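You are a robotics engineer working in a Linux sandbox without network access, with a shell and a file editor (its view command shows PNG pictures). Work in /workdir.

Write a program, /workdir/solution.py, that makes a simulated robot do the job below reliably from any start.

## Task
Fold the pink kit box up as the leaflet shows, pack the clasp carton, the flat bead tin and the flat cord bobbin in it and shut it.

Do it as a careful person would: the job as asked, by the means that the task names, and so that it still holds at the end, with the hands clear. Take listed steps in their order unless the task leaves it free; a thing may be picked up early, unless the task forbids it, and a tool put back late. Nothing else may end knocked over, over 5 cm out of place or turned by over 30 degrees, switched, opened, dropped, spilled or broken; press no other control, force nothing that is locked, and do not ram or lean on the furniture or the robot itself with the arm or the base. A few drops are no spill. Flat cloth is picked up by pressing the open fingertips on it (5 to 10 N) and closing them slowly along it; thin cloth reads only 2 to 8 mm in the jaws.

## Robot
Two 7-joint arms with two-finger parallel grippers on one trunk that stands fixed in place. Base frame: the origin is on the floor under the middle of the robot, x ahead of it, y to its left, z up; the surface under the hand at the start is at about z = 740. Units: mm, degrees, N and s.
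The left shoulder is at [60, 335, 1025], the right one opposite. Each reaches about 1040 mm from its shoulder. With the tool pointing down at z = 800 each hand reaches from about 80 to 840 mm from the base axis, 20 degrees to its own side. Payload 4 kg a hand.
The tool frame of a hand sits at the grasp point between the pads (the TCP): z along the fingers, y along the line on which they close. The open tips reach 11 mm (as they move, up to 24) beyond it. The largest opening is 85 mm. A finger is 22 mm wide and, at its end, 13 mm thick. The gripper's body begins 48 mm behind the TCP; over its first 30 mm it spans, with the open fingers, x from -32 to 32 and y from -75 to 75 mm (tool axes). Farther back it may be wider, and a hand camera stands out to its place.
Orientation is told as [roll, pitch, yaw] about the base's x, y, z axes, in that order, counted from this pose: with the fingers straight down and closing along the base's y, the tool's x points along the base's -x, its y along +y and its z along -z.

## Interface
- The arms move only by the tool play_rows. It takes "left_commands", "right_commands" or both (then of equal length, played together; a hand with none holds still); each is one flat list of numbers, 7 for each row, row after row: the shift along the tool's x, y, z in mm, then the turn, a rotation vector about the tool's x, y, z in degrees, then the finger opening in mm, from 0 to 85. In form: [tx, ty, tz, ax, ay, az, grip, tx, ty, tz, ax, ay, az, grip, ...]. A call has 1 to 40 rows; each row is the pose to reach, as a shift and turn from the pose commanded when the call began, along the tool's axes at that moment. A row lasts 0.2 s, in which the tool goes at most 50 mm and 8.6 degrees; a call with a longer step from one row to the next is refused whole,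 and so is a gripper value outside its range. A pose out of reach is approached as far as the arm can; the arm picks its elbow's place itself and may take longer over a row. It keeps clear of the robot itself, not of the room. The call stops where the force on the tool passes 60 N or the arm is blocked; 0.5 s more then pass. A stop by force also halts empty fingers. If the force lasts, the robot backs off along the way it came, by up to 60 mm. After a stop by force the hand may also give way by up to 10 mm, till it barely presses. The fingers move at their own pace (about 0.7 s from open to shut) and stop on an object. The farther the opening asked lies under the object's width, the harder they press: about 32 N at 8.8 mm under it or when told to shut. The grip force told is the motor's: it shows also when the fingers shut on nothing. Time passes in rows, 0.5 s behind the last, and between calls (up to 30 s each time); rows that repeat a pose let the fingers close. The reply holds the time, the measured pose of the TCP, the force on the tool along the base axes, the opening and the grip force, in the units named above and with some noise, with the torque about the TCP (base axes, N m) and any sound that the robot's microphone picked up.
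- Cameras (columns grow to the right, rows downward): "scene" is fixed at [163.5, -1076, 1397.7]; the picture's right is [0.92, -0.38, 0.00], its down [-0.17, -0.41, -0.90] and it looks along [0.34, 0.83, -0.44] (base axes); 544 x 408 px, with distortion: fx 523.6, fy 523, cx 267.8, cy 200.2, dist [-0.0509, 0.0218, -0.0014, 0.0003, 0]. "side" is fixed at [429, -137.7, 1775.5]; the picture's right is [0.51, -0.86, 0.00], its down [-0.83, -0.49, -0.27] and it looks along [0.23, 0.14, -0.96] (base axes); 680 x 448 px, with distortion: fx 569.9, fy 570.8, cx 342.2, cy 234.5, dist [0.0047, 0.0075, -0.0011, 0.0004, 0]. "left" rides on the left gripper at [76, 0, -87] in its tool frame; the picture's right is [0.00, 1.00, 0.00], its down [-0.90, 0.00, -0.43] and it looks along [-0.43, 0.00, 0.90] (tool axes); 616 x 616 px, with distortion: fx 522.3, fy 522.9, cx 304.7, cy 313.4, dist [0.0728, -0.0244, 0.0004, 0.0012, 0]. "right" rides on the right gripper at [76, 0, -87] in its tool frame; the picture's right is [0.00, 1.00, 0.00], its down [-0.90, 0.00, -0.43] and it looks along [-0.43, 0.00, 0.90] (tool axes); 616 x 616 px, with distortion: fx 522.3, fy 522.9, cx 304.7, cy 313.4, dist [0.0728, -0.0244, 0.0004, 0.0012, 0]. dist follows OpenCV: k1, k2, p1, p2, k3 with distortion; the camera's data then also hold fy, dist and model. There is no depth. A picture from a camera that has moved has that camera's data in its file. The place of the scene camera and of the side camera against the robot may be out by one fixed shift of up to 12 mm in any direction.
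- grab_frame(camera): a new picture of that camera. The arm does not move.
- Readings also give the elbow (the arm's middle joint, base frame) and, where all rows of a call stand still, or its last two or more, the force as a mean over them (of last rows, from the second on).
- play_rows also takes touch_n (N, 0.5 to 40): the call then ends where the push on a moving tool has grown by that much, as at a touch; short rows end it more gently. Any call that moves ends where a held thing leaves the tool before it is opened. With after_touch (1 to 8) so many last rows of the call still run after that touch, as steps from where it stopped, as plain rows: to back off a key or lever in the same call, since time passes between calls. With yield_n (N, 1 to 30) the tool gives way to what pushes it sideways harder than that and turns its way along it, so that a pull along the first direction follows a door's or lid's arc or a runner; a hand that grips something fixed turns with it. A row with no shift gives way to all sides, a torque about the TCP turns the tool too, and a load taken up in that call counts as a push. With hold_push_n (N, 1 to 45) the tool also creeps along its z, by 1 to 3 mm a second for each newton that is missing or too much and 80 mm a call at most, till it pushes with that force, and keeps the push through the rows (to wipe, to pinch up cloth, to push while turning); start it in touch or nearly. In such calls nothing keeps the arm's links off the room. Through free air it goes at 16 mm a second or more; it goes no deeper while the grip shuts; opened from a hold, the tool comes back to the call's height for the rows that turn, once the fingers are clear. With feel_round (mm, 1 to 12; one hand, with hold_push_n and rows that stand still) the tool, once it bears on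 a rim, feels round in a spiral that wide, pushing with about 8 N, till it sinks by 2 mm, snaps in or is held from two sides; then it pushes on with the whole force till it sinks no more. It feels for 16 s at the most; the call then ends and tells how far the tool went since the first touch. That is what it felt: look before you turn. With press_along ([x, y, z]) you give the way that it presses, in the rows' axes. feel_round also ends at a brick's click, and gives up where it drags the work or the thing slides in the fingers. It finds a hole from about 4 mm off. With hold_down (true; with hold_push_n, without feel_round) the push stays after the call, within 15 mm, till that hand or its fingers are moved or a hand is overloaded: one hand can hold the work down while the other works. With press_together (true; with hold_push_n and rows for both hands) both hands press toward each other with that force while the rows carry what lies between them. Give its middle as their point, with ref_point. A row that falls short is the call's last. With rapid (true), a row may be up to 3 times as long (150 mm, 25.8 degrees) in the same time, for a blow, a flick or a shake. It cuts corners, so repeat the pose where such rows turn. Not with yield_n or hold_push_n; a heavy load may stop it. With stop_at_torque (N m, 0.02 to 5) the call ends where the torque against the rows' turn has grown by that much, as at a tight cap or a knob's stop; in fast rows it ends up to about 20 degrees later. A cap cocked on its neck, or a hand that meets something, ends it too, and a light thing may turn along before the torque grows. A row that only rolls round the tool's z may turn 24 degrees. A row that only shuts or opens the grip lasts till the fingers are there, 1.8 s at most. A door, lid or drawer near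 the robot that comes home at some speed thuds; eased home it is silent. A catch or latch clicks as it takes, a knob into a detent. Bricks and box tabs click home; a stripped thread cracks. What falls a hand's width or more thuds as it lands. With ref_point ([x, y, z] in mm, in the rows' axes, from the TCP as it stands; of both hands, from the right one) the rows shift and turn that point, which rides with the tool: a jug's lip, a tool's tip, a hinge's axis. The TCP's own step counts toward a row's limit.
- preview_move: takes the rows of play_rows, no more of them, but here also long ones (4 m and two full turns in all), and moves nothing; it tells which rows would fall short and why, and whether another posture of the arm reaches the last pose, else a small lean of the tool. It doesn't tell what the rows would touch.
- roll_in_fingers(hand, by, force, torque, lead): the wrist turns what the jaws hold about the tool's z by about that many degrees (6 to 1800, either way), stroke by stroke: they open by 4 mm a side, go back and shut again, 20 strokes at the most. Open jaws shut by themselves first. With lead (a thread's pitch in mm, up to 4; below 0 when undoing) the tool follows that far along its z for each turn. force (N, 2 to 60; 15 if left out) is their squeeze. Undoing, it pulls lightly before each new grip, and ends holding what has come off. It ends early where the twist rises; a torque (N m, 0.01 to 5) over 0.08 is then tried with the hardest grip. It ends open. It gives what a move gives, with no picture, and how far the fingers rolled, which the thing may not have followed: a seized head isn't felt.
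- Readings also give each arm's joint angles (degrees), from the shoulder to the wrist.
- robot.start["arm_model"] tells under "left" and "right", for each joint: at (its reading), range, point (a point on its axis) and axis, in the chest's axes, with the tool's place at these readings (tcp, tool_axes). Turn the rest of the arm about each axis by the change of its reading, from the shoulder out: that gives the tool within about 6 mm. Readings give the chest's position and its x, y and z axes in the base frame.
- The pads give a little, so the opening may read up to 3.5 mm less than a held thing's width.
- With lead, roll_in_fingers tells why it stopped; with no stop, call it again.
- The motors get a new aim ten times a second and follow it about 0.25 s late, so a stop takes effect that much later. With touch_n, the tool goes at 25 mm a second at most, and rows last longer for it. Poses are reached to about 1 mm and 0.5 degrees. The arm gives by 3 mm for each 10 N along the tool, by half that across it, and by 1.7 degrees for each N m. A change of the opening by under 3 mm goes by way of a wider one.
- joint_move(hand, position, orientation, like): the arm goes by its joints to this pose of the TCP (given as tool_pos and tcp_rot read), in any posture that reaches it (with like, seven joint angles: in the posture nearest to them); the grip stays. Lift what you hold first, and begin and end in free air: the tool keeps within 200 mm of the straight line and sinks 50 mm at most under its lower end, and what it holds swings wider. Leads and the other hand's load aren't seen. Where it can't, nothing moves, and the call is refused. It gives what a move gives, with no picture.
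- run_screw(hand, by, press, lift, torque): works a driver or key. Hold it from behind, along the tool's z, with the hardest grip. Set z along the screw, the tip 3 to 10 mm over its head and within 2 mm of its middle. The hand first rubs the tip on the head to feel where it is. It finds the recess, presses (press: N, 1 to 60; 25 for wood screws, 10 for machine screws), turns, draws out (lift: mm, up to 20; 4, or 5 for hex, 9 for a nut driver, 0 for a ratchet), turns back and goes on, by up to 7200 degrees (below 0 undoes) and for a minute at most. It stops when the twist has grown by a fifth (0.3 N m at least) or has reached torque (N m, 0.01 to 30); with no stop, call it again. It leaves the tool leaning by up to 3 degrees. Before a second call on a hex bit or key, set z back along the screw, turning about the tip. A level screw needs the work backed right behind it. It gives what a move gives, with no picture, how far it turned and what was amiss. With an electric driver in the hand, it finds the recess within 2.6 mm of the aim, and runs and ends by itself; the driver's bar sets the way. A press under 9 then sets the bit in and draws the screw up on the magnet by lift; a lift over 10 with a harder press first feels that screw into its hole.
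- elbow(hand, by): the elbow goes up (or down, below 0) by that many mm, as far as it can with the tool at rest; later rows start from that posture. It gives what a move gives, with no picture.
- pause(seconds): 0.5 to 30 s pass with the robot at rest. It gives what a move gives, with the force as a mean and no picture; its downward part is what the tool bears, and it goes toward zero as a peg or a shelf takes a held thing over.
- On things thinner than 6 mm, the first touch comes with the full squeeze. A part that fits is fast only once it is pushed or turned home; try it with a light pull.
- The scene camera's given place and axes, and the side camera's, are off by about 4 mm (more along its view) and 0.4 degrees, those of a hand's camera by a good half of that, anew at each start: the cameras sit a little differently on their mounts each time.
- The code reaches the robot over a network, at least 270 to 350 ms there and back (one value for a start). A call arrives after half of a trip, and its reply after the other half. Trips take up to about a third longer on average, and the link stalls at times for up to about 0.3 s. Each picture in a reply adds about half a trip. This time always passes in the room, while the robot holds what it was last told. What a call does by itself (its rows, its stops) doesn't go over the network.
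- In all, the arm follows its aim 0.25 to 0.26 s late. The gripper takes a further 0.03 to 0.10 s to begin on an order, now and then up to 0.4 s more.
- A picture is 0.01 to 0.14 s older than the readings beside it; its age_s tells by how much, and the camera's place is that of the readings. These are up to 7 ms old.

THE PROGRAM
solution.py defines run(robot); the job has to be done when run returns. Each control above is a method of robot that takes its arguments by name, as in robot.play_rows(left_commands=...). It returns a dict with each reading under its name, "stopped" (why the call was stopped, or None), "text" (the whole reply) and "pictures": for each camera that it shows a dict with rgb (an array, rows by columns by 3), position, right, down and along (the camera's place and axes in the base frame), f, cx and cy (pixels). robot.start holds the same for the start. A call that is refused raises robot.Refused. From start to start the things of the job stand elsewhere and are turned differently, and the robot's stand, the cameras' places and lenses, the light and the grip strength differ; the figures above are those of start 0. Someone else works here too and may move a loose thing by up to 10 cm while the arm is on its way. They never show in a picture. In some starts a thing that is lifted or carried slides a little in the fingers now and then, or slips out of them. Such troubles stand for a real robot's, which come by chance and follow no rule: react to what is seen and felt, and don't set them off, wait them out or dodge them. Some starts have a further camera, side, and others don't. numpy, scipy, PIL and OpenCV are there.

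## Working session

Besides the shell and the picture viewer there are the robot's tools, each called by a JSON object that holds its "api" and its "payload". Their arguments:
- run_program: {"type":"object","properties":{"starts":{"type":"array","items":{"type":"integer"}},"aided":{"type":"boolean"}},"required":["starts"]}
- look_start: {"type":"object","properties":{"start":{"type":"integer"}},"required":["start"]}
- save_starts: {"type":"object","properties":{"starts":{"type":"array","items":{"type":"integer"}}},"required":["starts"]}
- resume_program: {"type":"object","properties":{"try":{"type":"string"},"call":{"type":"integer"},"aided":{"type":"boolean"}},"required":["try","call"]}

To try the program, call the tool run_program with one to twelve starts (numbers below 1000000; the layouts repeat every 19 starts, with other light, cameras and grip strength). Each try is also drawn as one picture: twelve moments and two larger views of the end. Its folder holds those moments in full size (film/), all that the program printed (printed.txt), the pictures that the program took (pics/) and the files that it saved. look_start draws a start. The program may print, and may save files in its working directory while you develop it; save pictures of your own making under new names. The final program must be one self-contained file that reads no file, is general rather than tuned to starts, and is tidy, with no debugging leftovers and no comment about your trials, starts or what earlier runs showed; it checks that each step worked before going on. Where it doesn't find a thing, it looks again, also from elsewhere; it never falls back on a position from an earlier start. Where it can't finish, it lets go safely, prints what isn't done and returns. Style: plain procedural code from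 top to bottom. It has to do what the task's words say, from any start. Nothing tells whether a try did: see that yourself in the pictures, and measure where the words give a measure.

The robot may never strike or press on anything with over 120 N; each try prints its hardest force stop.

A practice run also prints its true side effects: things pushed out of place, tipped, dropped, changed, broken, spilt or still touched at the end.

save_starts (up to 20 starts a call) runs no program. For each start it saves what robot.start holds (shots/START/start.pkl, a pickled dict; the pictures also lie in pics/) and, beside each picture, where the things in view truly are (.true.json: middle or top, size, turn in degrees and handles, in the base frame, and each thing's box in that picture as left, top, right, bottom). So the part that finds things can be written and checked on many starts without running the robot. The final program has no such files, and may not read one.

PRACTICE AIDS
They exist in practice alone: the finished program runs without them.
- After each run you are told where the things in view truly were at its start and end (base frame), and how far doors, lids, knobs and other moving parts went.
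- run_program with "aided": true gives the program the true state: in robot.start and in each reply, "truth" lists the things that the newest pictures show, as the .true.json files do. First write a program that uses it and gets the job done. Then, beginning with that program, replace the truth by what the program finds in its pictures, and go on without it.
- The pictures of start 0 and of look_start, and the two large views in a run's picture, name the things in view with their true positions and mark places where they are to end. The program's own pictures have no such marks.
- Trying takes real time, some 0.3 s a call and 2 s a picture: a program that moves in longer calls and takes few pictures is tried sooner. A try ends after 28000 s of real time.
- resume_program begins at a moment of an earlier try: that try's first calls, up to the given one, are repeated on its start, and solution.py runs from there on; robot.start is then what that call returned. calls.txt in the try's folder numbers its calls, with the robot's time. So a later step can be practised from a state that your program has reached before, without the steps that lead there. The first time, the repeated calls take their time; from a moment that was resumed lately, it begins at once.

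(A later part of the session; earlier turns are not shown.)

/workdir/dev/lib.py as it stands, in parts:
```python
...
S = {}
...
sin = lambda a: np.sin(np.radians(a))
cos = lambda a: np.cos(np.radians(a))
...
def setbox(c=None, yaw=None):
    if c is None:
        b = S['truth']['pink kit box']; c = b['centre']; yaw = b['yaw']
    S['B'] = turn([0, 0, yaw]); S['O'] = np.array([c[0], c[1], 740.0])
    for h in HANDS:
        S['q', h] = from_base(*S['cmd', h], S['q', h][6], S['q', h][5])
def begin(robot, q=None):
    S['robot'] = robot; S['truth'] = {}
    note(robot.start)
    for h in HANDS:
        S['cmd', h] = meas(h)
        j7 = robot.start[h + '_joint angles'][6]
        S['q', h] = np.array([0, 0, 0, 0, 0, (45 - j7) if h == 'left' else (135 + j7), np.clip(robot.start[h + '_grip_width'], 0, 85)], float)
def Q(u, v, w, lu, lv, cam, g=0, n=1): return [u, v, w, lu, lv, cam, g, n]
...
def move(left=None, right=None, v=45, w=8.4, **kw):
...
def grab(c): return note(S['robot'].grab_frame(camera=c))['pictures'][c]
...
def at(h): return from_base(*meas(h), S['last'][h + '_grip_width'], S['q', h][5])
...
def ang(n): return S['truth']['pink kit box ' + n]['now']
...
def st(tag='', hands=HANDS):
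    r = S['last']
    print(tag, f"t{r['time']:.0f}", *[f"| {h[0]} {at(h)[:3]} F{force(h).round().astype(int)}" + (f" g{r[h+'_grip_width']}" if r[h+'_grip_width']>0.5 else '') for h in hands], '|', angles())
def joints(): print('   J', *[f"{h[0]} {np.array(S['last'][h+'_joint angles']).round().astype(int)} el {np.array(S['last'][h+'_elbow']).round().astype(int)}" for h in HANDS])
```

```bash
cd /workdir; for d in $(ls -d runs/*|tail -2); do echo $d; cat $d/log.txt; done
```

```text
runs/018_start13
held t7 | l [-105.5  231.3    5.4] F[0 0 0] | r [-9.8 -9.7  5.6] F[ 7 -4 25] g85.4 |  box [0 0 1] -86 t0
push t9 | l [-107.8  223.4    1.2] F[0 8 0] | r [-10.4 -10.    5.6] F[ 6 -7 26] g85.4 |  box [-1 -1  1] -86 t0
10 t12 | l [-108.5  220.4   28.4] F[-1  8  0] | bw=6 llw=4 lid=6 box [-1 -1  1] -86 t0
20 t15 | l [-108.3  213.2   53.3] F[-1  7  0] | bw=12 llw=8 lid=11 box [-1 -1  1] -86 t0
30 t16 | l [-108.2  201.5   78.4] F[-2  6  1] | bw=20 llw=9 lid=14 box [-1 -1  1] -86 t0
40 t18 | l [-107.8  186.6  101.1] F[-2  7  3] | bw=30 llw=9 lid=15 box [-1 -1  1] -86 t0
50 t21 | l [-107.4  167.4  121. ] F[-2  5  4] | bw=40 llw=9 lid=15 box [-1 -1  1] -86 t0
60 t22 | l [-104.8  140.6  133. ] F[0 0 1] | bw=10 lid=-2 box [-1 -1  1] -86 t0
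70 t24 | l [-103.7  117.2  143.8] F[ 0  0 -1] | bw=10 box [-1 -1  1] -86 t0
80 t26 | l [-102.8   91.3  150.8] F[0 0 0] | bw=10 box [-1 -1  1] -86 t0
90 t28 | l [-102.    65.1  153.4] F[-1  0  0] | bw=10 lid=-2 box [-1 -1  1] -86 t0
100 t30 | l [-102.5   38.2  150.8] F[1 0 1] | bw=10 lid=-2 box [-1 -1  1] -86 t0
off t33 | l [-104.2  183.7  141.3] F[-1  0 -1] | r [-11.  -10.1   5.6] F[ 4 -5 24] g85.4 | bw=10 lid=-2 box [-1 -1  1] -86 t0
runs/018_start18
held t6 | l [-105.4  231.3    6.2] F[0 0 0] | r [-10.9 -10.2   5.5] F[ 4 -5 25] g85.5 |  box [0 0 1] -88 t0
push t9 | l [-106.4  224.2   -0. ] F[0 6 0] | r [-11.  -10.2   5.5] F[ 5 -5 26] g85.5 |  box [-1  0  1] -88 t0
10 t12 | l [-108.2  220.8   28. ] F[0 6 0] | bw=7 llw=3 lid=5 box [-1  0  1] -87 t0
20 t14 | l [-108.1  214.2   52.5] F[-1  4  0] | bw=12 llw=5 lid=10 box [-1  0  1] -87 t0
30 t16 | l [-107.7  202.1   78.4] F[-3  4  1] | bw=20 llw=7 lid=13 box [-1  0  1] -87 t0
40 t18 | l [-107.4  186.8  101.2] F[-1  5  2] | bw=30 llw=7 lid=14 box [-1  0  1] -87 t0
50 t20 | l [-106.7  167.6  121.7] F[-1  5  3] | bw=40 llw=7 lid=14 box [-1  0  1] -87 t0
60 t22 | l [-104.6  142.3  134.6] F[-1  0  0] | bw=10 lid=-2 box [-1  0  1] -87 t0
70 t24 | l [-102.9  117.3  145.6] F[0 0 1] | bw=10 box [-1  0  1] -87 t0
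80 t26 | l [-103.9   91.5  152.1] F[0 0 0] | bw=10 box [-1  0  1] -87 t0
90 t28 | l [-101.6   65.8  155.4] F[0 0 0] | bw=10 lid=-2 box [-1  0  1] -87 t0
100 t30 | l [-100.7   38.   152.7] F[0 0 0] | bw=10 lid=-2 box [-1  0  1] -87 t0
off t32 | l [-105.9  185.3  142.2] F[ 1  0 -1] | r [-11.4 -10.    5.5] F[ 3 -4 23] g85.5 | bw=10 lid=-2 box [-1  0  1] -87 t0
```

```bash
cd /workdir
cat >> dev/lib.py <<'EOF'
def hold(h,n=25):
    Rc=S['cmd',h][1]
    return move(**{h:[7]},hold_push_n=n,hold_down=True,press_along=[float(x) for x in Rc.T@[0,0,-1]])
def up(h,d):
    q=at(h); q[2]+=d; q[6]=S['q',h][6]; return list(q)
EOF
cat > dev/e5.py <<'EOF'
def run(robot):
    begin(robot); setbox(); grab('side')
    U=-102; V=221-(102-83.5)*0.376; L=V-54
    def c(a,push,m=0,dw=-1.0,n=1):
        sl=np.degrees(np.arctan(0.376*cos(min(a,90))))
        r=L-push/cos(20.6)
        if a>90: r-=m; m=0
        return Q(U-11*sin(sl),54+11*cos(sl)+r*cos(a),max(r*sin(a)-m,0)+dw,0,0,-90+sl,n=n)
    move(right=[Q(-10,-15,100,0,-20,270,85),Q(-10,-15,9,0,-20,270,85),2],left=[Q(-150,150,150,0,0,-70),c(0,-7,0,30),c(0,-7,0,5)])
    hold('right'); st('held')
    move(left=[c(0,-7,n=2),1,c(0,5,n=4),1]+[c(a,5) for a in np.arange(2,41,2)]); st('lift1')
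    move(left=[c(a,5) for a in (32,24,16)]+[c(12,-8),c(0,-8,0,2),1]); st('down')
    move(left=[c(a,3,20,2) for a in np.arange(5,41,2.5)]); st('40')
    move(left=[c(a,2,20,2) for a in np.arange(45,71,5)]); st('70')
    move(left=[c(a,0,20,2) for a in np.arange(75,101,5)]); st('100')
    grab('scene')
    move(left=[c(a,-3,20) for a in (90,80,70,60,50,40)]+[c(35,-15,20),1]); st('off')
    grab('scene')
    move(right=[up('right',15),Q(60,-30,100,0,-20,270,85),Q(200,0,100,10,0,0,60),Q(195,0,9,10,0,0,60),1]); joints()
    hold('right'); grab('side'); st('held2')
    for top in (140,150,160,165):
        move(left=[c(a,0,20,2) for a in np.arange(40 if top==140 else 70,top+1,5)]+[1]); st(f'{top}')
        move(left=[c(a,0,20,2) for a in np.arange(top,55,-8)]+[3]); st('rest')
    grab('scene')
EOF
cat dev/lib.py dev/e5.py > solution.py
```

```text
(no output)
```

{"api": "run_program", "payload": {"starts": [13], "aided": true}}

```text
start 13: the program ran to its end; ended at 78 s after 24 calls; force stops 0; side effects: kit mailer right inner is still touched; picture: runs/019_start13/film.png
truly, at the start (base frame, mm): pink kit box middle [500.0, 36.0, 741.0], turned -86.0 degrees; clasp carton middle [644.0, -313.0, 748.0], turned -121.0 degrees; pink kit box inside top [504.0, 36.0, 743.0], turned -86.0 degrees; flat bead tin middle [766.0, -217.0, 748.0], turned -59.0 degrees; flat cord bobbin middle [590.0, 268.0, 748.0], turned -104.0 degrees; pink kit box left outer wall middle [491.0, 164.0, 741.0], turned to -0.0 degrees (shut 90.0, open 0.0); pink kit box left wall top middle [489.0, 202.0, 741.0], turned to 0.0 degrees (shut 90.0, open 0.0); pink kit box left inner wall middle [486.0, 239.0, 741.0], turned to 0.0 degrees (shut 90.0, open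 0.0); pink kit box left back ear middle [579.0, 155.0, 741.0], turned to 0.0 degrees (shut 90.0, open 0.0); pink kit box left front ear middle [405.0, 144.0, 741.0], turned to -0.0 degrees (shut 90.0, open 0.0); pink kit box left lid wing middle [667.0, 155.0, 741.0], turned to 0.0 degrees (shut 90.0, open 0.0); pink kit box back wall middle [588.0, 42.0, 741.0], turned to -0.0 degrees (shut 90.0, open 0.0); pink kit box front wall middle [412.0, 30.0, 741.0], turned to 0.0 degrees (shut 90.0, open 0.0); pink kit box lid middle [675.0, 48.0, 741.0], turned to -0.0 degrees (shut 90.0, open 0.0); pink kit box right inner wall middle [513.0, -167.0, 741.0], turned to 0.0 degrees (shut 90.0, open 0.0); pink kit box right wall top middle [510.0, -129.0, 741.0], turned to 0.0 degrees (shut 90.0, open 0.0)
truly, at the end (base frame, mm): pink kit box middle [499.0, 36.0, 742.0], turned -86.0 degrees; clasp carton middle [644.0, -313.0, 748.0], turned -121.0 degrees; pink kit box inside top [503.0, 37.0, 743.0], turned -86.0 degrees; flat bead tin middle [766.0, -217.0, 748.0], turned -59.0 degrees; flat cord bobbin middle [590.0, 268.0, 748.0], turned -104.0 degrees; pink kit box right inner wall middle [514.0, -166.0, 741.0], turned to 0.6 degrees (shut 90.0, open 0.0); pink kit box right wall top middle [511.0, -129.0, 741.0], turned to -0.5 degrees (shut 90.0, open 0.0); pink kit box left lid wing middle [631.0, 149.0, 828.0], turned to 37.7 degrees (shut 90.0, open 0.0); pink kit box right outer wall middle [508.0, -91.0, 742.0], turned to -0.1 degrees (shut 90.0, open 0.0); pink kit box right back ear middle [588.0, -71.0, 761.0], turned to -1.4 degrees (shut 90.0, open 0.0); pink kit box lid middle [649.0, 48.0, 816.0], turned to -0.1 degrees (shut 90.0, open 0.0); pink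 kit box right front ear middle [420.0, -84.0, 742.0], turned to 1.3 degrees (shut 90.0, open 0.0); pink kit box tuck flap middle [714.0, 53.0, 867.0], turned to 1.3 degrees (shut 90.0, open 0.0); pink kit box left back ear middle [570.0, 156.0, 762.0], turned to -0.0 degrees (shut 90.0, open 0.0); pink kit box back wall middle [580.0, 43.0, 763.0], turned to 37.6 degrees (shut 90.0, open 0.0); pink kit box right lid wing middle [656.0, -60.0, 816.0], turned to -0.0 degrees (shut 90.0, open 0.0)
truly, parts that move: pink kit box left outer wall turns from 90 (shut) to 0 (open) degrees: -0 at the start, -0 to 0.1 on the way, 0.1 at the end; pink kit box left wall top turns from 90 (shut) to 0 (open) degrees: 0 at the start, 0 to 0 on the way, -0 at the end; pink kit box left inner wall turns from 90 (shut) to 0 (open) degrees: 0 at the start, 0 to 0 on the way, -0 at the end; pink kit box left back ear turns from 90 (shut) to 0 (open) degrees: 0 at the start, 0 to 0 on the way, -0 at the end; pink kit box left front ear turns from 90 (shut) to 0 (open) degrees: -0 at the start, -0 to -0 on the way, 0 at the end; pink kit box left lid wing turns from 90 (shut) to 0 (open) degrees: 0 at the start, 0 to 82.4 on the way, 37.7 at the end; pink kit box back wall turns from 90 (shut) to 0 (open) degrees: -0 at the start, -0 to 84.9 on the way, 37.6 at the end; pink kit box front wall turns from 90 (shut) to 0 (open) degrees: 0 at the start, 0 to 0.1 on the way, 0.1 at the end
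```

```bash
cd /workdir; for d in $(ls -d runs/*|tail -1); do echo $d; cat $d/log.txt; done
```

```text
runs/019_start13
held t6 | l [-105.7  231.5    5.6] F[0 0 0] | r [ -9.9 -14.7   5.7] F[ 5 -5 25] g85.5 |  box [0 0 1] -86 t0
lift1 t13 | l [-107.3  186.6  101.2] F[-2  5  2] | r [-10.5 -15.1   5.7] F[ 4 -5 24] g85.5 | bw=30 llw=8 lid=14 box [-1 -1  1] -86 t0
down t15 | l [-107.2  232.3    0.8] F[0 0 0] | r [-10.7 -15.1   5.7] F[ 4 -5 24] g85.5 | bw=7 llw=1 box [-1 -1  1] -86 t0
40 t19 | l [-108.   188.5   85.6] F[-2  6  1] | r [-10.7 -15.    5.7] F[ 4 -6 24] g85.5 | bw=32 llw=15 lid=8 tf=-3 box [-1 -1  1] -86 t0
70 t21 | l [-106.8  121.3  134.6] F[-3  4  4] | r [-10.7 -15.    5.7] F[ 4 -4 23] g85.5 | bw=57 llw=52 lid=12 tf=-2 box [-1 -1  1] -86 t0
100 t23 | l [-103.5   41.2  140.4] F[-2  1 -1] | r [-10.8 -14.9   5.7] F[ 5 -6 24] g85.5 | bw=85 llw=73 lid=8 tf=-2 box [-1 -1  1] -86 t0
off t26 | l [-104.6  208.2   80.5] F[0 0 0] | r [-10.7 -14.6   5.7] F[ 4 -5 24] g85.5 | bw=29 llw=38 tf=-1 box [-1  0  1] -86 t0
   J l [  7  62 -26  46  23  76 134] el [ 428  293 1227] r [ 12  44  -3 101 -13  33 -90] el [ 350 -273 1326]
held2 t40 | l [-105.2  207.9   80.5] F[0 0 0] | r [196.4   1.4   2.8] F[ 3 -4 28] g61.9 | bw=29 llw=38 tf=-1 box [ 0 -1  2] -86 t0
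140 t46 | l [-103.3  -42.2   97. ] F[-7 -4  9] | r [196.4   1.1   2.8] F[ 2 -4 26] g61.9 | llw=82 lid=12 rfe=1 tf=-1 box [ 0 -2  1] -86 t0
rest t49 | l [-105.6  143.9  121. ] F[-1  0 -1] | r [196.3   1.2   2.8] F[ 2 -3 26] g61.9 | bw=35 llw=74 rbe=1 rfe=3 row=3 tf=1 box [ 0 -2  9] -86 t4
150 t55 | l [-101.6  -55.3   72.3] F[0 0 0] | r [196.3   1.3   2.7] F[ 2 -4 26] g61.9 | rbe=-1 rfe=1 box [ 0 -1  2] -86 t0
rest t58 | l [-104.   140.9  123.2] F[0 0 0] | r [196.3   1.4   2.7] F[ 2 -4 26] g61.9 | bw=41 llw=41 rbe=-1 rfe=1 tf=1 box [ 0 -1  2] -86 t0
160 t63 | l [-102.5  -66.5   50.3] F[0 0 0] | r [196.3   1.4   2.7] F[ 2 -3 26] g61.9 | rbe=-1 rfe=1 box [ 0 -1  2] -86 t0
rest t68 | l [-104.5  154.9  115.4] F[ 1 -1  0] | r [196.3   1.4   2.7] F[ 2 -3 27] g61.9 | bw=38 llw=38 rbe=-1 rfe=1 tf=1 box [ 0 -1  2] -86 t0
165 t73 | l [-103.1  -70.4   38.7] F[1 0 0] | r [196.3   1.4   2.7] F[ 2 -4 27] g61.9 | rbe=-1 rfe=1 box [ 0 -1  2] -86 t0
rest t77 | l [-104.4  142.5  121.8] F[0 0 0] | r [196.2   1.4   2.7] F[ 2 -3 26] g61.9 | bw=38 llw=38 rbe=-1 rfe=1 tf=1 box [ 0 -1  2] -86 t0
```

```bash
cd /workdir; cat runs/019_start13/calls.txt | head -8; cat > dev/e5.py <<'EOF'
def run(robot):
    begin(robot); setbox(); grab('side')
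    U=-102; V=221-(102-83.5)*0.376; L=V-54
    def c(a,push,m=0,dw=-1.0,n=1):
        sl=np.degrees(np.arctan(0.376*cos(min(a,90))))
        r=L-push/cos(20.6)
        if a>90: r-=m; m=0
        return Q(U-11*sin(sl),54+11*cos(sl)+r*cos(a),max(r*sin(a)-m,0)+dw,0,0,-90+sl,n=n)
    move(right=[Q(0,-15,100,0,-20,270,85),Q(0,-15,9,0,-20,270,85),2],left=[Q(-150,150,150,0,0,-70),c(0,-7,0,30),c(0,-7,0,5)])
    hold('right'); st('held')
    move(left=[c(0,-7,n=2),1,c(0,5,n=4),1]+[c(a,5) for a in np.arange(2,47,2)]); st('lift1')
    move(left=[c(a,5) for a in (38,30,22)]+[c(16,-8),1]); st('down')
    # shelf
    def d(a,u=-62,r=194,lu=-48):
        return Q(u,54+r*cos(a)+10*sin(a),max(8,1.5+r*sin(a)-18*cos(a)),lu,-10*max(cos(a),0),-90)
    move(left=[Q(-110,252,40,-20,-10,-90),d(0,-105),1,d(0)],v=15); st('under'); joints()
    for a0 in (0,30,60):
        move(left=[d(a) for a in np.arange(a0+5,a0+31,5)]+[1]); st(f'{a0+30}')
    move(left=[d(a) for a in (95,100,105)]+[1]); st('105'); joints()
    grab('scene'); grab('side'); st()
    move(left=[d(a) for a in np.arange(100,19,-8)]+[3]); st('off')
    grab('scene')
    move(right=[up('right',15),Q(60,-30,100,0,-20,270,85),Q(200,0,100,10,0,0,60),Q(195,0,9,10,0,0,60),1]); joints()
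    hold('right'); grab('side'); st('held2')
    for top in (140,150,160,168):
        move(left=[d(a) for a in np.arange(30 if top==140 else 60,top+1,5)]+[d(top),1]); grab('side'); st(f'{top}')
        move(left=[d(a) for a in np.arange(top,45,-8)]+[5]); grab('side'); st('rest')
    grab('scene')
EOF
cat dev/lib.py dev/e5.py > solution.py
```

```text
1 0.3 s grab_frame
2 4.2 s play_rows
3 6.4 s play_rows
4 12.8 s play_rows
5 14.8 s play_rows
6 18.7 s play_rows
7 20.7 s play_rows
8 22.8 s play_rows
```

{"api": "run_program", "payload": {"starts": [13], "aided": true}}

```text
start 13: the program ran to its end; ended at 91 s after 35 calls; force stops 0; side effects: kit mailer right inner is still touched; picture: runs/020_start13/film.png
truly, at the start (base frame, mm): pink kit box middle [500.0, 36.0, 741.0], turned -86.0 degrees; clasp carton middle [644.0, -313.0, 748.0], turned -121.0 degrees; pink kit box inside top [504.0, 36.0, 743.0], turned -86.0 degrees; flat bead tin middle [766.0, -217.0, 748.0], turned -59.0 degrees; flat cord bobbin middle [590.0, 268.0, 748.0], turned -104.0 degrees; pink kit box left outer wall middle [491.0, 164.0, 741.0], turned to -0.0 degrees (shut 90.0, open 0.0); pink kit box left wall top middle [489.0, 202.0, 741.0], turned to 0.0 degrees (shut 90.0, open 0.0); pink kit box left inner wall middle [486.0, 239.0, 741.0], turned to 0.0 degrees (shut 90.0, open 0.0); pink kit box left back ear middle [579.0, 155.0, 741.0], turned to 0.0 degrees (shut 90.0, open 0.0); pink kit box left front ear middle [405.0, 144.0, 741.0], turned to -0.0 degrees (shut 90.0, open 0.0); pink kit box left lid wing middle [667.0, 155.0, 741.0], turned to 0.0 degrees (shut 90.0, open 0.0); pink kit box back wall middle [588.0, 42.0, 741.0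], turned to -0.0 degrees (shut 90.0, open 0.0); pink kit box front wall middle [412.0, 30.0, 741.0], turned to 0.0 degrees (shut 90.0, open 0.0); pink kit box lid middle [675.0, 48.0, 741.0], turned to -0.0 degrees (shut 90.0, open 0.0); pink kit box right inner wall middle [513.0, -167.0, 741.0], turned to 0.0 degrees (shut 90.0, open 0.0); pink kit box right wall top middle [510.0, -129.0, 741.0], turned to 0.0 degrees (shut 90.0, open 0.0)
truly, at the end (base frame, mm): pink kit box middle [504.0, 35.0, 742.0], turned -88.0 degrees; clasp carton middle [644.0, -313.0, 748.0], turned -121.0 degrees; pink kit box inside top [508.0, 35.0, 743.0], turned -88.0 degrees; flat bead tin middle [766.0, -217.0, 748.0], turned -59.0 degrees; flat cord bobbin middle [590.0, 268.0, 748.0], turned -104.0 degrees; pink kit box right inner wall middle [511.0, -168.0, 741.0], turned to 0.6 degrees (shut 90.0, open 0.0); pink kit box right wall top middle [509.0, -131.0, 741.0], turned to -0.5 degrees (shut 90.0, open 0.0); pink kit box right outer wall middle [508.0, -93.0, 742.0], turned to -0.0 degrees (shut 90.0, open 0.0); pink kit box left lid wing middle [654.0, 148.0, 811.0], turned to 1.2 degrees (shut 90.0, open 0.0); pink kit box tuck flap middle [731.0, 42.0, 846.0], turned to -23.1 degrees (shut 90.0, open 0.0); pink kit box right back ear middle [589.0, -76.0, 760.0], turned to -0.5 degrees (shut 90.0, open 0.0); pink kit box lid middle [658.0, 40.0, 810.0], turned to -0.1 degrees (shut 90.0, open 0.0); pink kit box right front ear middle [421.0, -81.0, 746.0], turned to 0.8 degrees (shut 90.0, open 0.0); pink kit box left back ear middle [582.0, 152.0, 760.0], turned to -0.0 degrees (shut 90.0, open 0.0); pink kit box right lid wing middle [661.0, -67.0, 810.0], turned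 to -0.0 degrees (shut 90.0, open 0.0); pink kit box back wall middle [587.0, 38.0, 761.0], turned to 34.6 degrees (shut 90.0, open 0.0)
truly, parts that move: pink kit box left outer wall turns from 90 (shut) to 0 (open) degrees: -0 at the start, -0 to 0.9 on the way, 0.4 at the end; pink kit box left wall top turns from 90 (shut) to 0 (open) degrees: 0 at the start, 0 to 0.1 on the way, 0.1 at the end; pink kit box left inner wall turns from 90 (shut) to 0 (open) degrees: 0 at the start, 0 to 0.1 on the way, 0.1 at the end; pink kit box left back ear turns from 90 (shut) to 0 (open) degrees: 0 at the start, 0 to 0 on the way, -0 at the end; pink kit box left front ear turns from 90 (shut) to 0 (open) degrees: -0 at the start, -0 to -0 on the way, 0 at the end; pink kit box left lid wing turns from 90 (shut) to 0 (open) degrees: 0 at the start, 0 to 8.9 on the way, 1.2 at the end; pink kit box back wall turns from 90 (shut) to 0 (open) degrees: -0 at the start, -0 to 86.9 on the way, 34.6 at the end; pink kit box front wall turns from 90 (shut) to 0 (open) degrees: 0 at the start, 0 to 19.3 on the way, 6.5 at the end
```

```bash
cd /workdir; for d in $(ls -d runs/*|tail -1); do echo $d; cat $d/log.txt; done
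```

```text
runs/020_start13
held t7 | l [-105.7  231.5    5.3] F[0 0 0] | r [ -0.3 -15.    5.6] F[ 6 -5 25] g85.4 |  box [0 0 1] -86 t0
lift1 t14 | l [-107.4  175.8  113.4] F[-2  5  3] | r [ -1.  -15.2   5.6] F[ 5 -5 25] g85.4 | bw=36 llw=9 lid=14 box [-1 -1  1] -86 t0
down t16 | l [-106.8  226.3   44.2] F[ 1 -1  0] | r [ -1.  -15.2   5.6] F[ 4 -6 25] g85.4 | bw=10 llw=1 box [-1 -1  1] -86 t0
under t19 | l [-62.3 248.1   8.8] F[1 0 0] | r [ -1.1 -15.1   5.6] F[ 5 -5 25] g85.4 | bw=12 llw=1 box [-1 -1  1] -86 t0
   J l [-28  88 -71  65  34  42 168] el [ 427  533 1048] r [ 24  56 -41  99  78  47  75] el [ 378 -195 1265]
30 t21 | l [-62.8 226.5  82.5] F[-2 -1 -2] | r [ -0.8 -13.6   5.8] F[ 3 -2 23] g85.4 | bw=32 llw=1 lid=5 tf=-2 box [-1  1  1] -87 t0
60 t23 | l [-62.8 159.  158.3] F[-1 -1 -8] | r [ -0.7 -13.4   9.5] F[ 4 -4 27] g85.4 | bw=53 fw=8 llw=1 low=1 lid=4 row=1 tf=-13 box [-1  1  9] -87 t8
90 t26 | l [-63.9  65.  195.3] F[-4  3 -8] | r [ -0.8 -14.5  13.7] F[ 4 -4 26] g86.0 | bw=74 fw=17 llw=1 low=1 lid=3 row=2 tf=-40 box [ 0  0 17] -87 t17
105 t27 | l [-64.6  16.3 193.7] F[-5  5 -7] | r [ -1.2 -15.8  15.4] F[ 7 -7 26] g86.0 | bw=87 fw=19 llw=1 low=1 lid=2 rbe=-2 row=3 tf=-53 box [-1 -2 20] -87 t19
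   J l [-45  61 -80 104  24  38 146] el [ 311  596 1232] r [ 24  55 -41  99  76  48  75] el [ 375 -200 1274]
 t27 | l [-64.6  16.3 193.7] F[-5  5 -7] | r [ -1.2 -15.8  15.4] F[ 7 -7 26] g86.0 | bw=87 fw=19 llw=1 low=1 lid=2 rbe=-2 row=3 tf=-53 box [-1 -2 20] -87 t19
off t32 | l [-61.4 239.7  51. ] F[-1  0  0] | r [  0.  -11.5   5.6] F[ 2  0 25] g86.0 | bw=29 fw=7 llw=1 lid=-1 row=1 tf=-23 box [0 5 1] -88 t0
   J l [-28  84 -72  67  33  44 164] el [ 423  538 1080] r [ 12  45  -4 101 -12  34 -90] el [ 349 -276 1324]
held2 t45 | l [-61.6 239.8  51.3] F[ 1 -1 -1] | r [196.    0.4   3.5] F[ 3 -5 25] g61.9 | bw=29 llw=1 lid=-1 tf=-23 box [1 4 2] -88 t0
140 t52 | l [-61.8 -89.  140.7] F[0 0 0] | r [196.    0.5   3.5] F[ 3 -4 26] g61.9 | bw=35 fw=7 rfe=1 box [1 4 2] -88 t0
rest t56 | l [-62.3 180.9 144.2] F[0 2 0] | r [196.    0.5   3.5] F[ 4 -4 25] g61.9 | bw=35 llw=1 rfe=1 tf=-23 box [1 4 2] -88 t0
150 t62 | l [ -62.6 -110.3  114.4] F[ 0 -1  0] | r [196.    0.6   3.5] F[ 3 -4 24] g61.9 | bw=35 fw=6 rfe=1 box [1 4 2] -88 t0
rest t67 | l [-62.5 195.9 129.7] F[-1  0  1] | r [195.9   0.6   3.5] F[ 4 -4 25] g61.9 | bw=35 llw=1 rfe=1 tf=-23 box [1 4 2] -88 t0
160 t73 | l [ -62.4 -126.    85.5] F[ 0  0 -1] | r [195.9   0.6   3.5] F[ 2 -4 25] g61.9 | fw=6 rfe=1 box [1 4 2] -88 t0
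rest t79 | l [-61.7 190.6 133.4] F[0 0 0] | r [195.9   0.7   3.5] F[ 3 -4 25] g61.9 | bw=35 llw=1 rfe=1 tf=-23 box [1 4 2] -88 t0
168 t85 | l [ -62.4 -134.4   60.2] F[0 0 0] | r [195.8   0.7   3.4] F[ 2 -4 25] g61.5 | fw=6 rfe=1 box [1 4 2] -88 t0
rest t90 | l [-62.4 190.2 134.4] F[0 0 0] | r [195.8   0.7   3.4] F[ 2 -4 24] g61.5 | bw=35 llw=1 rfe=1 tf=-23 box [1 4 2] -88 t0
```

```bash
cd /workdir; cat runs/020_start13/calls.txt | head -8; cat > dev/e5.py <<'EOF'
def run(robot):
    begin(robot); grab('side'); setbox(); S['q','right'][6]=85; S['q','left'][6]=0
    # shelf
    def d(a,u=-64,r=192,lu=-60):
        return Q(u,54+r*cos(a)+9*sin(a),max(12,1.5+r*sin(a)-21*cos(min(a,90))+8*sin(max(a-90,0))),lu,-10*max(cos(a),0),0)
    move(left=[Q(-115,250,50,-20,-10,-20),d(0,-105),1,d(0)],v=15); st('under'); joints()
    for a0 in (0,30,60):
        move(left=[d(a) for a in np.arange(a0+5,a0+31,5)]+[1]); st(f'{a0+30}')
    move(left=[d(a) for a in (95,100,105)]+[1]); st('105'); joints()
    grab('scene'); grab('side'); st()
    move(left=[d(a) for a in np.arange(100,19,-8)]+[3]); st('off')
    move(right=[up('right',15),Q(60,-30,100,0,-20,270,85),Q(200,0,100,10,0,0,60),Q(195,0,9,10,0,0,60),1]); joints()
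    hold('right'); grab('side'); st('held2')
    for top in (140,155,168):
        move(left=[d(a) for a in np.arange(30 if top==140 else 60,top+1,5)]+[d(top),1]); grab('scene'); st(f'{top}')
        move(left=[d(a) for a in np.arange(top,40,-10)]+[5]); grab('side'); st('rest')
        if ang('back wall')<45: break
EOF
cat dev/lib.py dev/e5.py > solution.py
```

```text
1 0.4 s grab_frame
2 4.3 s play_rows
3 6.6 s play_rows
4 13.7 s play_rows
5 15.7 s play_rows
6 18.9 s play_rows
7 21.1 s play_rows
8 23.4 s play_rows
```

{"api": "resume_program", "payload": {"try": "020_start13", "call": 5, "aided": true}}

```text
start 13: the program ran to its end; ended at 80 s after 25 calls; force stops 0; side effects: kit mailer right inner is still touched; picture: runs/021_start13/film.png
truly, at the start (base frame, mm): pink kit box middle [500.0, 36.0, 741.0], turned -86.0 degrees; clasp carton middle [644.0, -313.0, 748.0], turned -121.0 degrees; pink kit box inside top [504.0, 36.0, 743.0], turned -86.0 degrees; flat bead tin middle [766.0, -217.0, 748.0], turned -59.0 degrees; flat cord bobbin middle [590.0, 268.0, 748.0], turned -104.0 degrees; pink kit box left outer wall middle [491.0, 164.0, 741.0], turned to -0.0 degrees (shut 90.0, open 0.0); pink kit box left wall top middle [489.0, 202.0, 741.0], turned to 0.0 degrees (shut 90.0, open 0.0); pink kit box left inner wall middle [486.0, 239.0, 741.0], turned to 0.0 degrees (shut 90.0, open 0.0); pink kit box left back ear middle [579.0, 155.0, 741.0], turned to 0.0 degrees (shut 90.0, open 0.0); pink kit box left front ear middle [405.0, 144.0, 741.0], turned to -0.0 degrees (shut 90.0, open 0.0); pink kit box left lid wing middle [667.0, 155.0, 741.0], turned to 0.0 degrees (shut 90.0, open 0.0); pink kit box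 back wall middle [588.0, 42.0, 741.0], turned to -0.0 degrees (shut 90.0, open 0.0); pink kit box front wall middle [412.0, 30.0, 741.0], turned to 0.0 degrees (shut 90.0, open 0.0); pink kit box lid middle [675.0, 48.0, 741.0], turned to -0.0 degrees (shut 90.0, open 0.0); pink kit box right inner wall middle [513.0, -167.0, 741.0], turned to 0.0 degrees (shut 90.0, open 0.0); pink kit box right wall top middle [510.0, -129.0, 741.0], turned to 0.0 degrees (shut 90.0, open 0.0)
truly, at the end (base frame, mm): pink kit box middle [500.0, 37.0, 742.0], turned -86.0 degrees; clasp carton middle [644.0, -313.0, 748.0], turned -121.0 degrees; pink kit box inside top [504.0, 37.0, 743.0], turned -86.0 degrees; flat bead tin middle [766.0, -217.0, 748.0], turned -59.0 degrees; flat cord bobbin middle [590.0, 268.0, 748.0], turned -104.0 degrees; pink kit box right inner wall middle [515.0, -166.0, 741.0], turned to 0.6 degrees (shut 90.0, open 0.0); pink kit box right wall top middle [512.0, -129.0, 741.0], turned to -0.6 degrees (shut 90.0, open 0.0); pink kit box right outer wall middle [509.0, -91.0, 742.0], turned to -0.0 degrees (shut 90.0, open 0.0); pink kit box right back ear middle [568.0, -73.0, 774.0], turned to -1.2 degrees (shut 90.0, open 0.0); pink kit box right front ear middle [421.0, -83.0, 742.0], turned to 0.4 degrees (shut 90.0, open 0.0); pink kit box left lid wing middle [545.0, 148.0, 860.0], turned to 0.9 degrees (shut 90.0, open 0.0); pink kit box right lid wing middle [561.0, -67.0, 861.0], turned to 0.0 degrees (shut 90.0, open 0.0); pink kit box lid middle [553.0, 41.0, 861.0], turned to 21.7 degrees (shut 90.0, open 0.0); pink kit box left back ear middle [551.0, 155.0, 774.0], turned to -1.2 degrees (shut 90.0, open 0.0); pink kit box tuck flap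 middle [534.0, 39.0, 942.0], turned to 1.5 degrees (shut 90.0, open 0.0); pink kit box back wall middle [559.0, 41.0, 776.0], turned to 81.1 degrees (shut 90.0, open 0.0)
truly, parts that move: pink kit box left outer wall turns from 90 (shut) to 0 (open) degrees: -0 at the start, -0 to 0.3 on the way, 0.3 at the end; pink kit box left wall top turns from 90 (shut) to 0 (open) degrees: 0 at the start, 0 to 0 on the way, 0 at the end; pink kit box left inner wall turns from 90 (shut) to 0 (open) degrees: 0 at the start, 0 to 0 on the way, 0 at the end; pink kit box left back ear turns from 90 (shut) to 0 (open) degrees: 0 at the start, -1.2 to 0 on the way, -1.2 at the end; pink kit box left front ear turns from 90 (shut) to 0 (open) degrees: -0 at the start, -0 to -0 on the way, 0 at the end; pink kit box left lid wing turns from 90 (shut) to 0 (open) degrees: 0 at the start, 0 to 8.2 on the way, 0.9 at the end; pink kit box back wall turns from 90 (shut) to 0 (open) degrees: -0 at the start, -0 to 101.8 on the way, 81.1 at the end; pink kit box front wall turns from 90 (shut) to 0 (open) degrees: 0 at the start, 0 to 0 on the way, 0 at the end
```

```bash
cd /workdir; for d in $(ls -d runs/*|tail -1); do echo $d; cat $d/log.txt; done
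```

```text
runs/021_start13
under t20 | l [-70.5 250.7  15.7] F[-6  6  1] | r [  0.1 -14.3   5.6] F[ 4 -6 25] g85.8 | bw=12 llw=1 box [0 0 1] -86 t0
   J l [-27  85 -52  61 -13  44 114] el [ 429  529 1065] r [ 24  56 -41  99  78  47  75] el [ 379 -196 1267]
30 t22 | l [-62.5 225.2  82.1] F[ 1  2 -1] | r [  0.1 -14.3   5.6] F[ 4 -5 24] g85.8 | bw=33 llw=4 lid=7 box [0 0 1] -86 t0
60 t24 | l [-64.1 157.7 158.8] F[ 0  0 -1] | r [  0.1 -14.2   5.6] F[ 4 -4 24] g85.8 | bw=58 llw=1 lid=9 box [0 1 1] -86 t0
90 t28 | l [-63.8  63.2 195.1] F[0 2 1] | r [ -0.  -14.2   5.6] F[ 4 -5 24] g85.8 | bw=86 llw=1 lid=8 tf=1 box [0 1 1] -86 t0
105 t29 | l [-64.2  12.4 191.1] F[0 0 1] | r [ -0.  -14.1   5.6] F[ 4 -4 24] g85.8 | bw=102 llw=1 lid=8 tf=1 box [0 1 1] -86 t0
   J l [-45  57 -62 107 -22  35 106] el [ 299  583 1260] r [ 24  56 -41  99  78  47  75] el [ 379 -196 1267]
 t29 | l [-64.2  12.4 191.1] F[0 0 1] | r [ -0.  -14.1   5.6] F[ 4 -4 24] g85.8 | bw=102 llw=1 lid=8 tf=1 box [0 1 1] -86 t0
off t34 | l [-62.9 238.1  48.2] F[0 0 1] | r [ -0.1 -14.    5.6] F[ 4 -4 25] g85.8 | bw=46 llw=1 lid=1 tf=1 box [0 1 1] -86 t0
   J l [-28  81 -52  66 -15  43 112] el [ 423  530 1098] r [ 12  44  -3 101 -14  34 -89] el [ 350 -275 1325]
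held2 t47 | l [-63.  238.1  48.3] F[0 1 0] | r [195.8   0.9   3.1] F[ 3 -3 25] g62.2 | bw=46 llw=1 lid=1 tf=1 box [0 1 2] -86 t0
140 t53 | l [-64.  -87.4 132.7] F[0 0 1] | r [195.8   0.9   3.1] F[ 2 -3 25] g62.2 | llw=1 lid=10 rbe=-1 tf=1 box [0 1 2] -86 t0
rest t58 | l [-63.9 184.3 135.9] F[0 0 0] | r [195.9   1.    3. ] F[ 2 -3 24] g62.2 | bw=67 lbe=-1 llw=1 lid=1 rbe=-1 tf=1 box [0 1 2] -86 t0
155 t63 | l [ -63.8 -116.3   90.8] F[0 1 1] | r [195.9   1.    3. ] F[ 1 -4 25] g62.2 | llw=1 lid=27 rbe=-4 tf=2 box [0 1 2] -86 t0
rest t68 | l [-63.1 196.2 123.7] F[0 0 0] | r [195.8   1.    3. ] F[ 1 -4 25] g62.2 | bw=77 lbe=-1 llw=1 lid=11 rbe=-1 tf=2 box [0 1 2] -86 t0
168 t75 | l [ -64.1 -132.    50. ] F[-1  1  2] | r [195.8   1.    3. ] F[ 2 -3 25] g62.2 | llw=1 lid=45 rbe=-5 tf=2 box [0 1 2] -86 t0
rest t80 | l [-63.2 189.3 130.8] F[0 0 0] | r [195.8   1.    3. ] F[ 3 -3 24] g62.2 | bw=81 lbe=-1 llw=1 lid=22 rbe=-1 tf=2 box [0 1 2] -86 t0
```

```bash
cd /workdir; cat runs/021_start13/calls.txt | head -20; cat > dev/e5.py <<'EOF'
def d(a,u=-65,r=194,lu=-60):
    return Q(u,54+r*cos(a)+9*sin(a),max(11,1.5+r*sin(a)-21*cos(min(a,90))+8*sin(max(a-90,0))),lu,-8*max(cos(a),0),0)
def e(a,r=58,u=0,lu=0):
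    return Q(u,54+r*cos(a)+1.5*sin(a)+7.5,1.5+r*sin(a)-1.5*cos(a)+11*sin(abs(lu)),lu,0,0)
def run(robot):
    begin(robot); grab('side'); setbox(); S['q','right'][6]=60; S['q','left'][6]=0
    for top in (150,156,162,168):
        move(left=[d(a) for a in np.arange(30 if top==150 else 60,131,10)]+[e(128,160,-40,-30),e(128,120,-20,-10),e(128,58)]+[1]); st('slid')
        move(left=[e(a) for a in np.linspace(132,top,6)]+[2]); 
        if top==150: grab('scene')
        st(f'{top}')
        move(left=[e(140),e(125),e(120,120,-20,-10),e(115,160,-40,-30)]+[d(a) for a in np.arange(110,50,-10)]+[5]); grab('side'); st('rest')
        if ang('back wall')<45: break
EOF
cat dev/lib.py dev/e5.py > solution.py
```

```text
1 0.4 s grab_frame
2 4.3 s play_rows
3 6.6 s play_rows
4 13.5 s play_rows
5 15.2 s play_rows
6 15.5 s grab_frame
7 20.0 s play_rows
8 22.3 s play_rows
9 24.5 s play_rows
10 27.5 s play_rows
11 29.2 s play_rows
12 29.5 s grab_frame
13 29.9 s grab_frame
14 33.7 s play_rows
15 43.2 s play_rows
16 44.7 s play_rows
17 47.0 s play_rows
18 47.4 s grab_frame
19 53.4 s play_rows
20 53.7 s grab_frame
```

{"api": "resume_program", "payload": {"try": "021_start13", "call": 17, "aided": true}}

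```text
start 13: the program ran to its end; ended at 100 s after 18 calls; force stops 0; side effects: kit mailer right inner is still touched; picture: runs/022_start13/film.png
truly, at the start (base frame, mm): pink kit box middle [500.0, 36.0, 741.0], turned -86.0 degrees; clasp carton middle [644.0, -313.0, 748.0], turned -121.0 degrees; pink kit box inside top [504.0, 36.0, 743.0], turned -86.0 degrees; flat bead tin middle [766.0, -217.0, 748.0], turned -59.0 degrees; flat cord bobbin middle [590.0, 268.0, 748.0], turned -104.0 degrees; pink kit box left outer wall middle [491.0, 164.0, 741.0], turned to -0.0 degrees (shut 90.0, open 0.0); pink kit box left wall top middle [489.0, 202.0, 741.0], turned to 0.0 degrees (shut 90.0, open 0.0); pink kit box left inner wall middle [486.0, 239.0, 741.0], turned to 0.0 degrees (shut 90.0, open 0.0); pink kit box left back ear middle [579.0, 155.0, 741.0], turned to 0.0 degrees (shut 90.0, open 0.0); pink kit box left front ear middle [405.0, 144.0, 741.0], turned to -0.0 degrees (shut 90.0, open 0.0); pink kit box left lid wing middle [667.0, 155.0, 741.0], turned to 0.0 degrees (shut 90.0, open 0.0); pink kit box back wall middle [588.0, 42.0, 741.0], turned to -0.0 degrees (shut 90.0, open 0.0); pink kit box front wall middle [412.0, 30.0, 741.0], turned to 0.0 degrees (shut 90.0, open 0.0); pink kit box lid middle [675.0, 48.0, 741.0], turned to -0.0 degrees (shut 90.0, open 0.0); pink kit box right inner wall middle [513.0, -167.0, 741.0], turned to 0.0 degrees (shut 90.0, open 0.0); pink kit box right wall top middle [510.0, -129.0, 741.0], turned to 0.0 degrees (shut 90.0, open 0.0)
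truly, at the end (base frame, mm): pink kit box middle [490.0, 31.0, 742.0], turned -85.0 degrees; clasp carton middle [644.0, -313.0, 748.0], turned -121.0 degrees; pink kit box inside top [494.0, 32.0, 743.0], turned -85.0 degrees; flat bead tin middle [766.0, -217.0, 748.0], turned -59.0 degrees; flat cord bobbin middle [590.0, 268.0, 748.0], turned -104.0 degrees; pink kit box right inner wall middle [506.0, -171.0, 741.0], turned to 0.6 degrees (shut 90.0, open 0.0); pink kit box right wall top middle [503.0, -134.0, 741.0], turned to -0.6 degrees (shut 90.0, open 0.0); pink kit box right outer wall middle [500.0, -96.0, 741.0], turned to -0.0 degrees (shut 90.0, open 0.0); pink kit box right back ear middle [559.0, -77.0, 774.0], turned to -7.1 degrees (shut 90.0, open 0.0); pink kit box left lid wing middle [548.0, 144.0, 862.0], turned to -1.1 degrees (shut 90.0, open 0.0); pink kit box tuck flap middle [562.0, 37.0, 945.0], turned to 1.1 degrees (shut 90.0, open 0.0); pink kit box right front ear middle [412.0, -89.0, 742.0], turned to 0.3 degrees (shut 90.0, open 0.0); pink kit box lid middle [556.0, 37.0, 862.0], turned to 1.4 degrees (shut 90.0, open 0.0); pink kit box right lid wing middle [564.0, -71.0, 862.0], turned to 0.0 degrees (shut 90.0, open 0.0); pink kit box left back ear middle [541.0, 150.0, 774.0], turned to -7.1 degrees (shut 90.0, open 0.0); pink kit box back wall middle [547.0, 36.0, 776.0], turned to 83.6 degrees (shut 90.0, open 0.0)
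truly, parts that move: pink kit box left outer wall turns from 90 (shut) to 0 (open) degrees: -0 at the start, -0 to 0.3 on the way, 0.3 at the end; pink kit box left wall top turns from 90 (shut) to 0 (open) degrees: 0 at the start, 0 to 0 on the way, 0 at the end; pink kit box left inner wall turns from 90 (shut) to 0 (open) degrees: 0 at the start, 0 to 0 on the way, 0 at the end; pink kit box left back ear turns from 90 (shut) to 0 (open) degrees: 0 at the start, -20.2 to 0 on the way, -7.1 at the end; pink kit box left front ear turns from 90 (shut) to 0 (open) degrees: -0 at the start, -0 to -0 on the way, 0 at the end; pink kit box left lid wing turns from 90 (shut) to 0 (open) degrees: 0 at the start, -3.4 to 8.2 on the way, -1.1 at the end; pink kit box back wall turns from 90 (shut) to 0 (open) degrees: -0 at the start, -0 to 146.9 on the way, 83.6 at the end; pink kit box front wall turns from 90 (shut) to 0 (open) degrees: 0 at the start, 0 to 0.2 on the way, 0.1 at the end
```

```bash
cd /workdir; for d in $(ls -d runs/*|tail -1); do echo $d; cat $d/log.txt; done
```

```text
runs/022_start13
slid t52 | l [ 2.2 27.2 49.9] F[-1  0  1] | r [190.5  11.    2.8] F[ 2 -3 26] g61.7 | bw=128 llw=-1 lid=3 tf=1 box [0 0 1] -86 t0
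150 t55 | l [ 2.  16.5 38.9] F[1 4 9] | r [190.5  11.1   2.8] F[ 2 -2 25] g61.7 | bw=142 lbe=-9 llw=-1 lid=2 rbe=-9 box [0 0 1] -86 t0
rest t60 | l [-65.7 159.3 159.6] F[ 0 -1  0] | r [190.4  11.    2.9] F[ 1 -2 23] g61.6 | bw=75 llw=-1 lid=1 tf=1 box [0 0 2] -86 t0
slid t66 | l [ 0.2 26.5 48.7] F[0 0 1] | r [190.5  11.    2.9] F[ 1 -2 25] g61.9 | bw=129 llw=-1 lid=3 box [0 0 1] -86 t0
156 t69 | l [-0.  15.5 36.5] F[-5  5 17] | r [190.4  10.9   2.9] F[ 1 -2 25] g61.9 | bw=143 lbe=-11 llw=-1 lid=2 rbe=-11 box [0 0 1] -86 t0
rest t75 | l [-65.2 159.4 158.7] F[1 1 1] | r [190.4  11.    2.8] F[ 1 -3 25] g61.9 | bw=79 lbe=-2 llw=-1 lid=1 rbe=-2 tf=1 box [0 0 2] -86 t0
slid t80 | l [ 1.5 27.1 48.5] F[0 2 1] | r [190.4  11.    2.8] F[ 0 -2 25] g61.9 | bw=129 lbe=-2 llw=-1 lid=3 rbe=-2 box [0 0 1] -86 t0
162 t82 | l [ 1.4 14.7 35. ] F[-3  5 21] | r [190.3  11.    2.8] F[ 1 -2 25] g61.9 | bw=145 lbe=-14 llw=-1 lid=2 rbe=-14 box [0 0 1] -86 t0
rest t87 | l [-65.3 160.  157.2] F[0 0 0] | r [190.4  11.    2.8] F[ 1 -3 25] g61.9 | bw=82 lbe=-5 llw=-1 lid=1 rbe=-5 tf=1 box [0 0 2] -85 t0
slid t92 | l [ 1.3 28.7 49.2] F[-1  0  1] | r [190.4  11.    2.7] F[ 0 -2 24] g61.9 | bw=128 lbe=-5 llw=-1 lid=3 rbe=-5 tf=1 box [0 0 1] -85 t0
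168 t94 | l [ 0.8 13.5 32.9] F[-6  4 27] | r [190.3  11.    2.7] F[ 1 -2 24] g61.9 | bw=146 lbe=-19 llw=-1 lid=2 rbe=-19 box [0 0 1] -85 t0
rest t100 | l [-63.9 159.6 158. ] F[ 1 -1  0] | r [190.2  10.9   2.7] F[ 1 -2 24] g61.9 | bw=84 lbe=-7 llw=-1 lid=1 rbe=-7 tf=1 box [0 0 2] -85 t0
```

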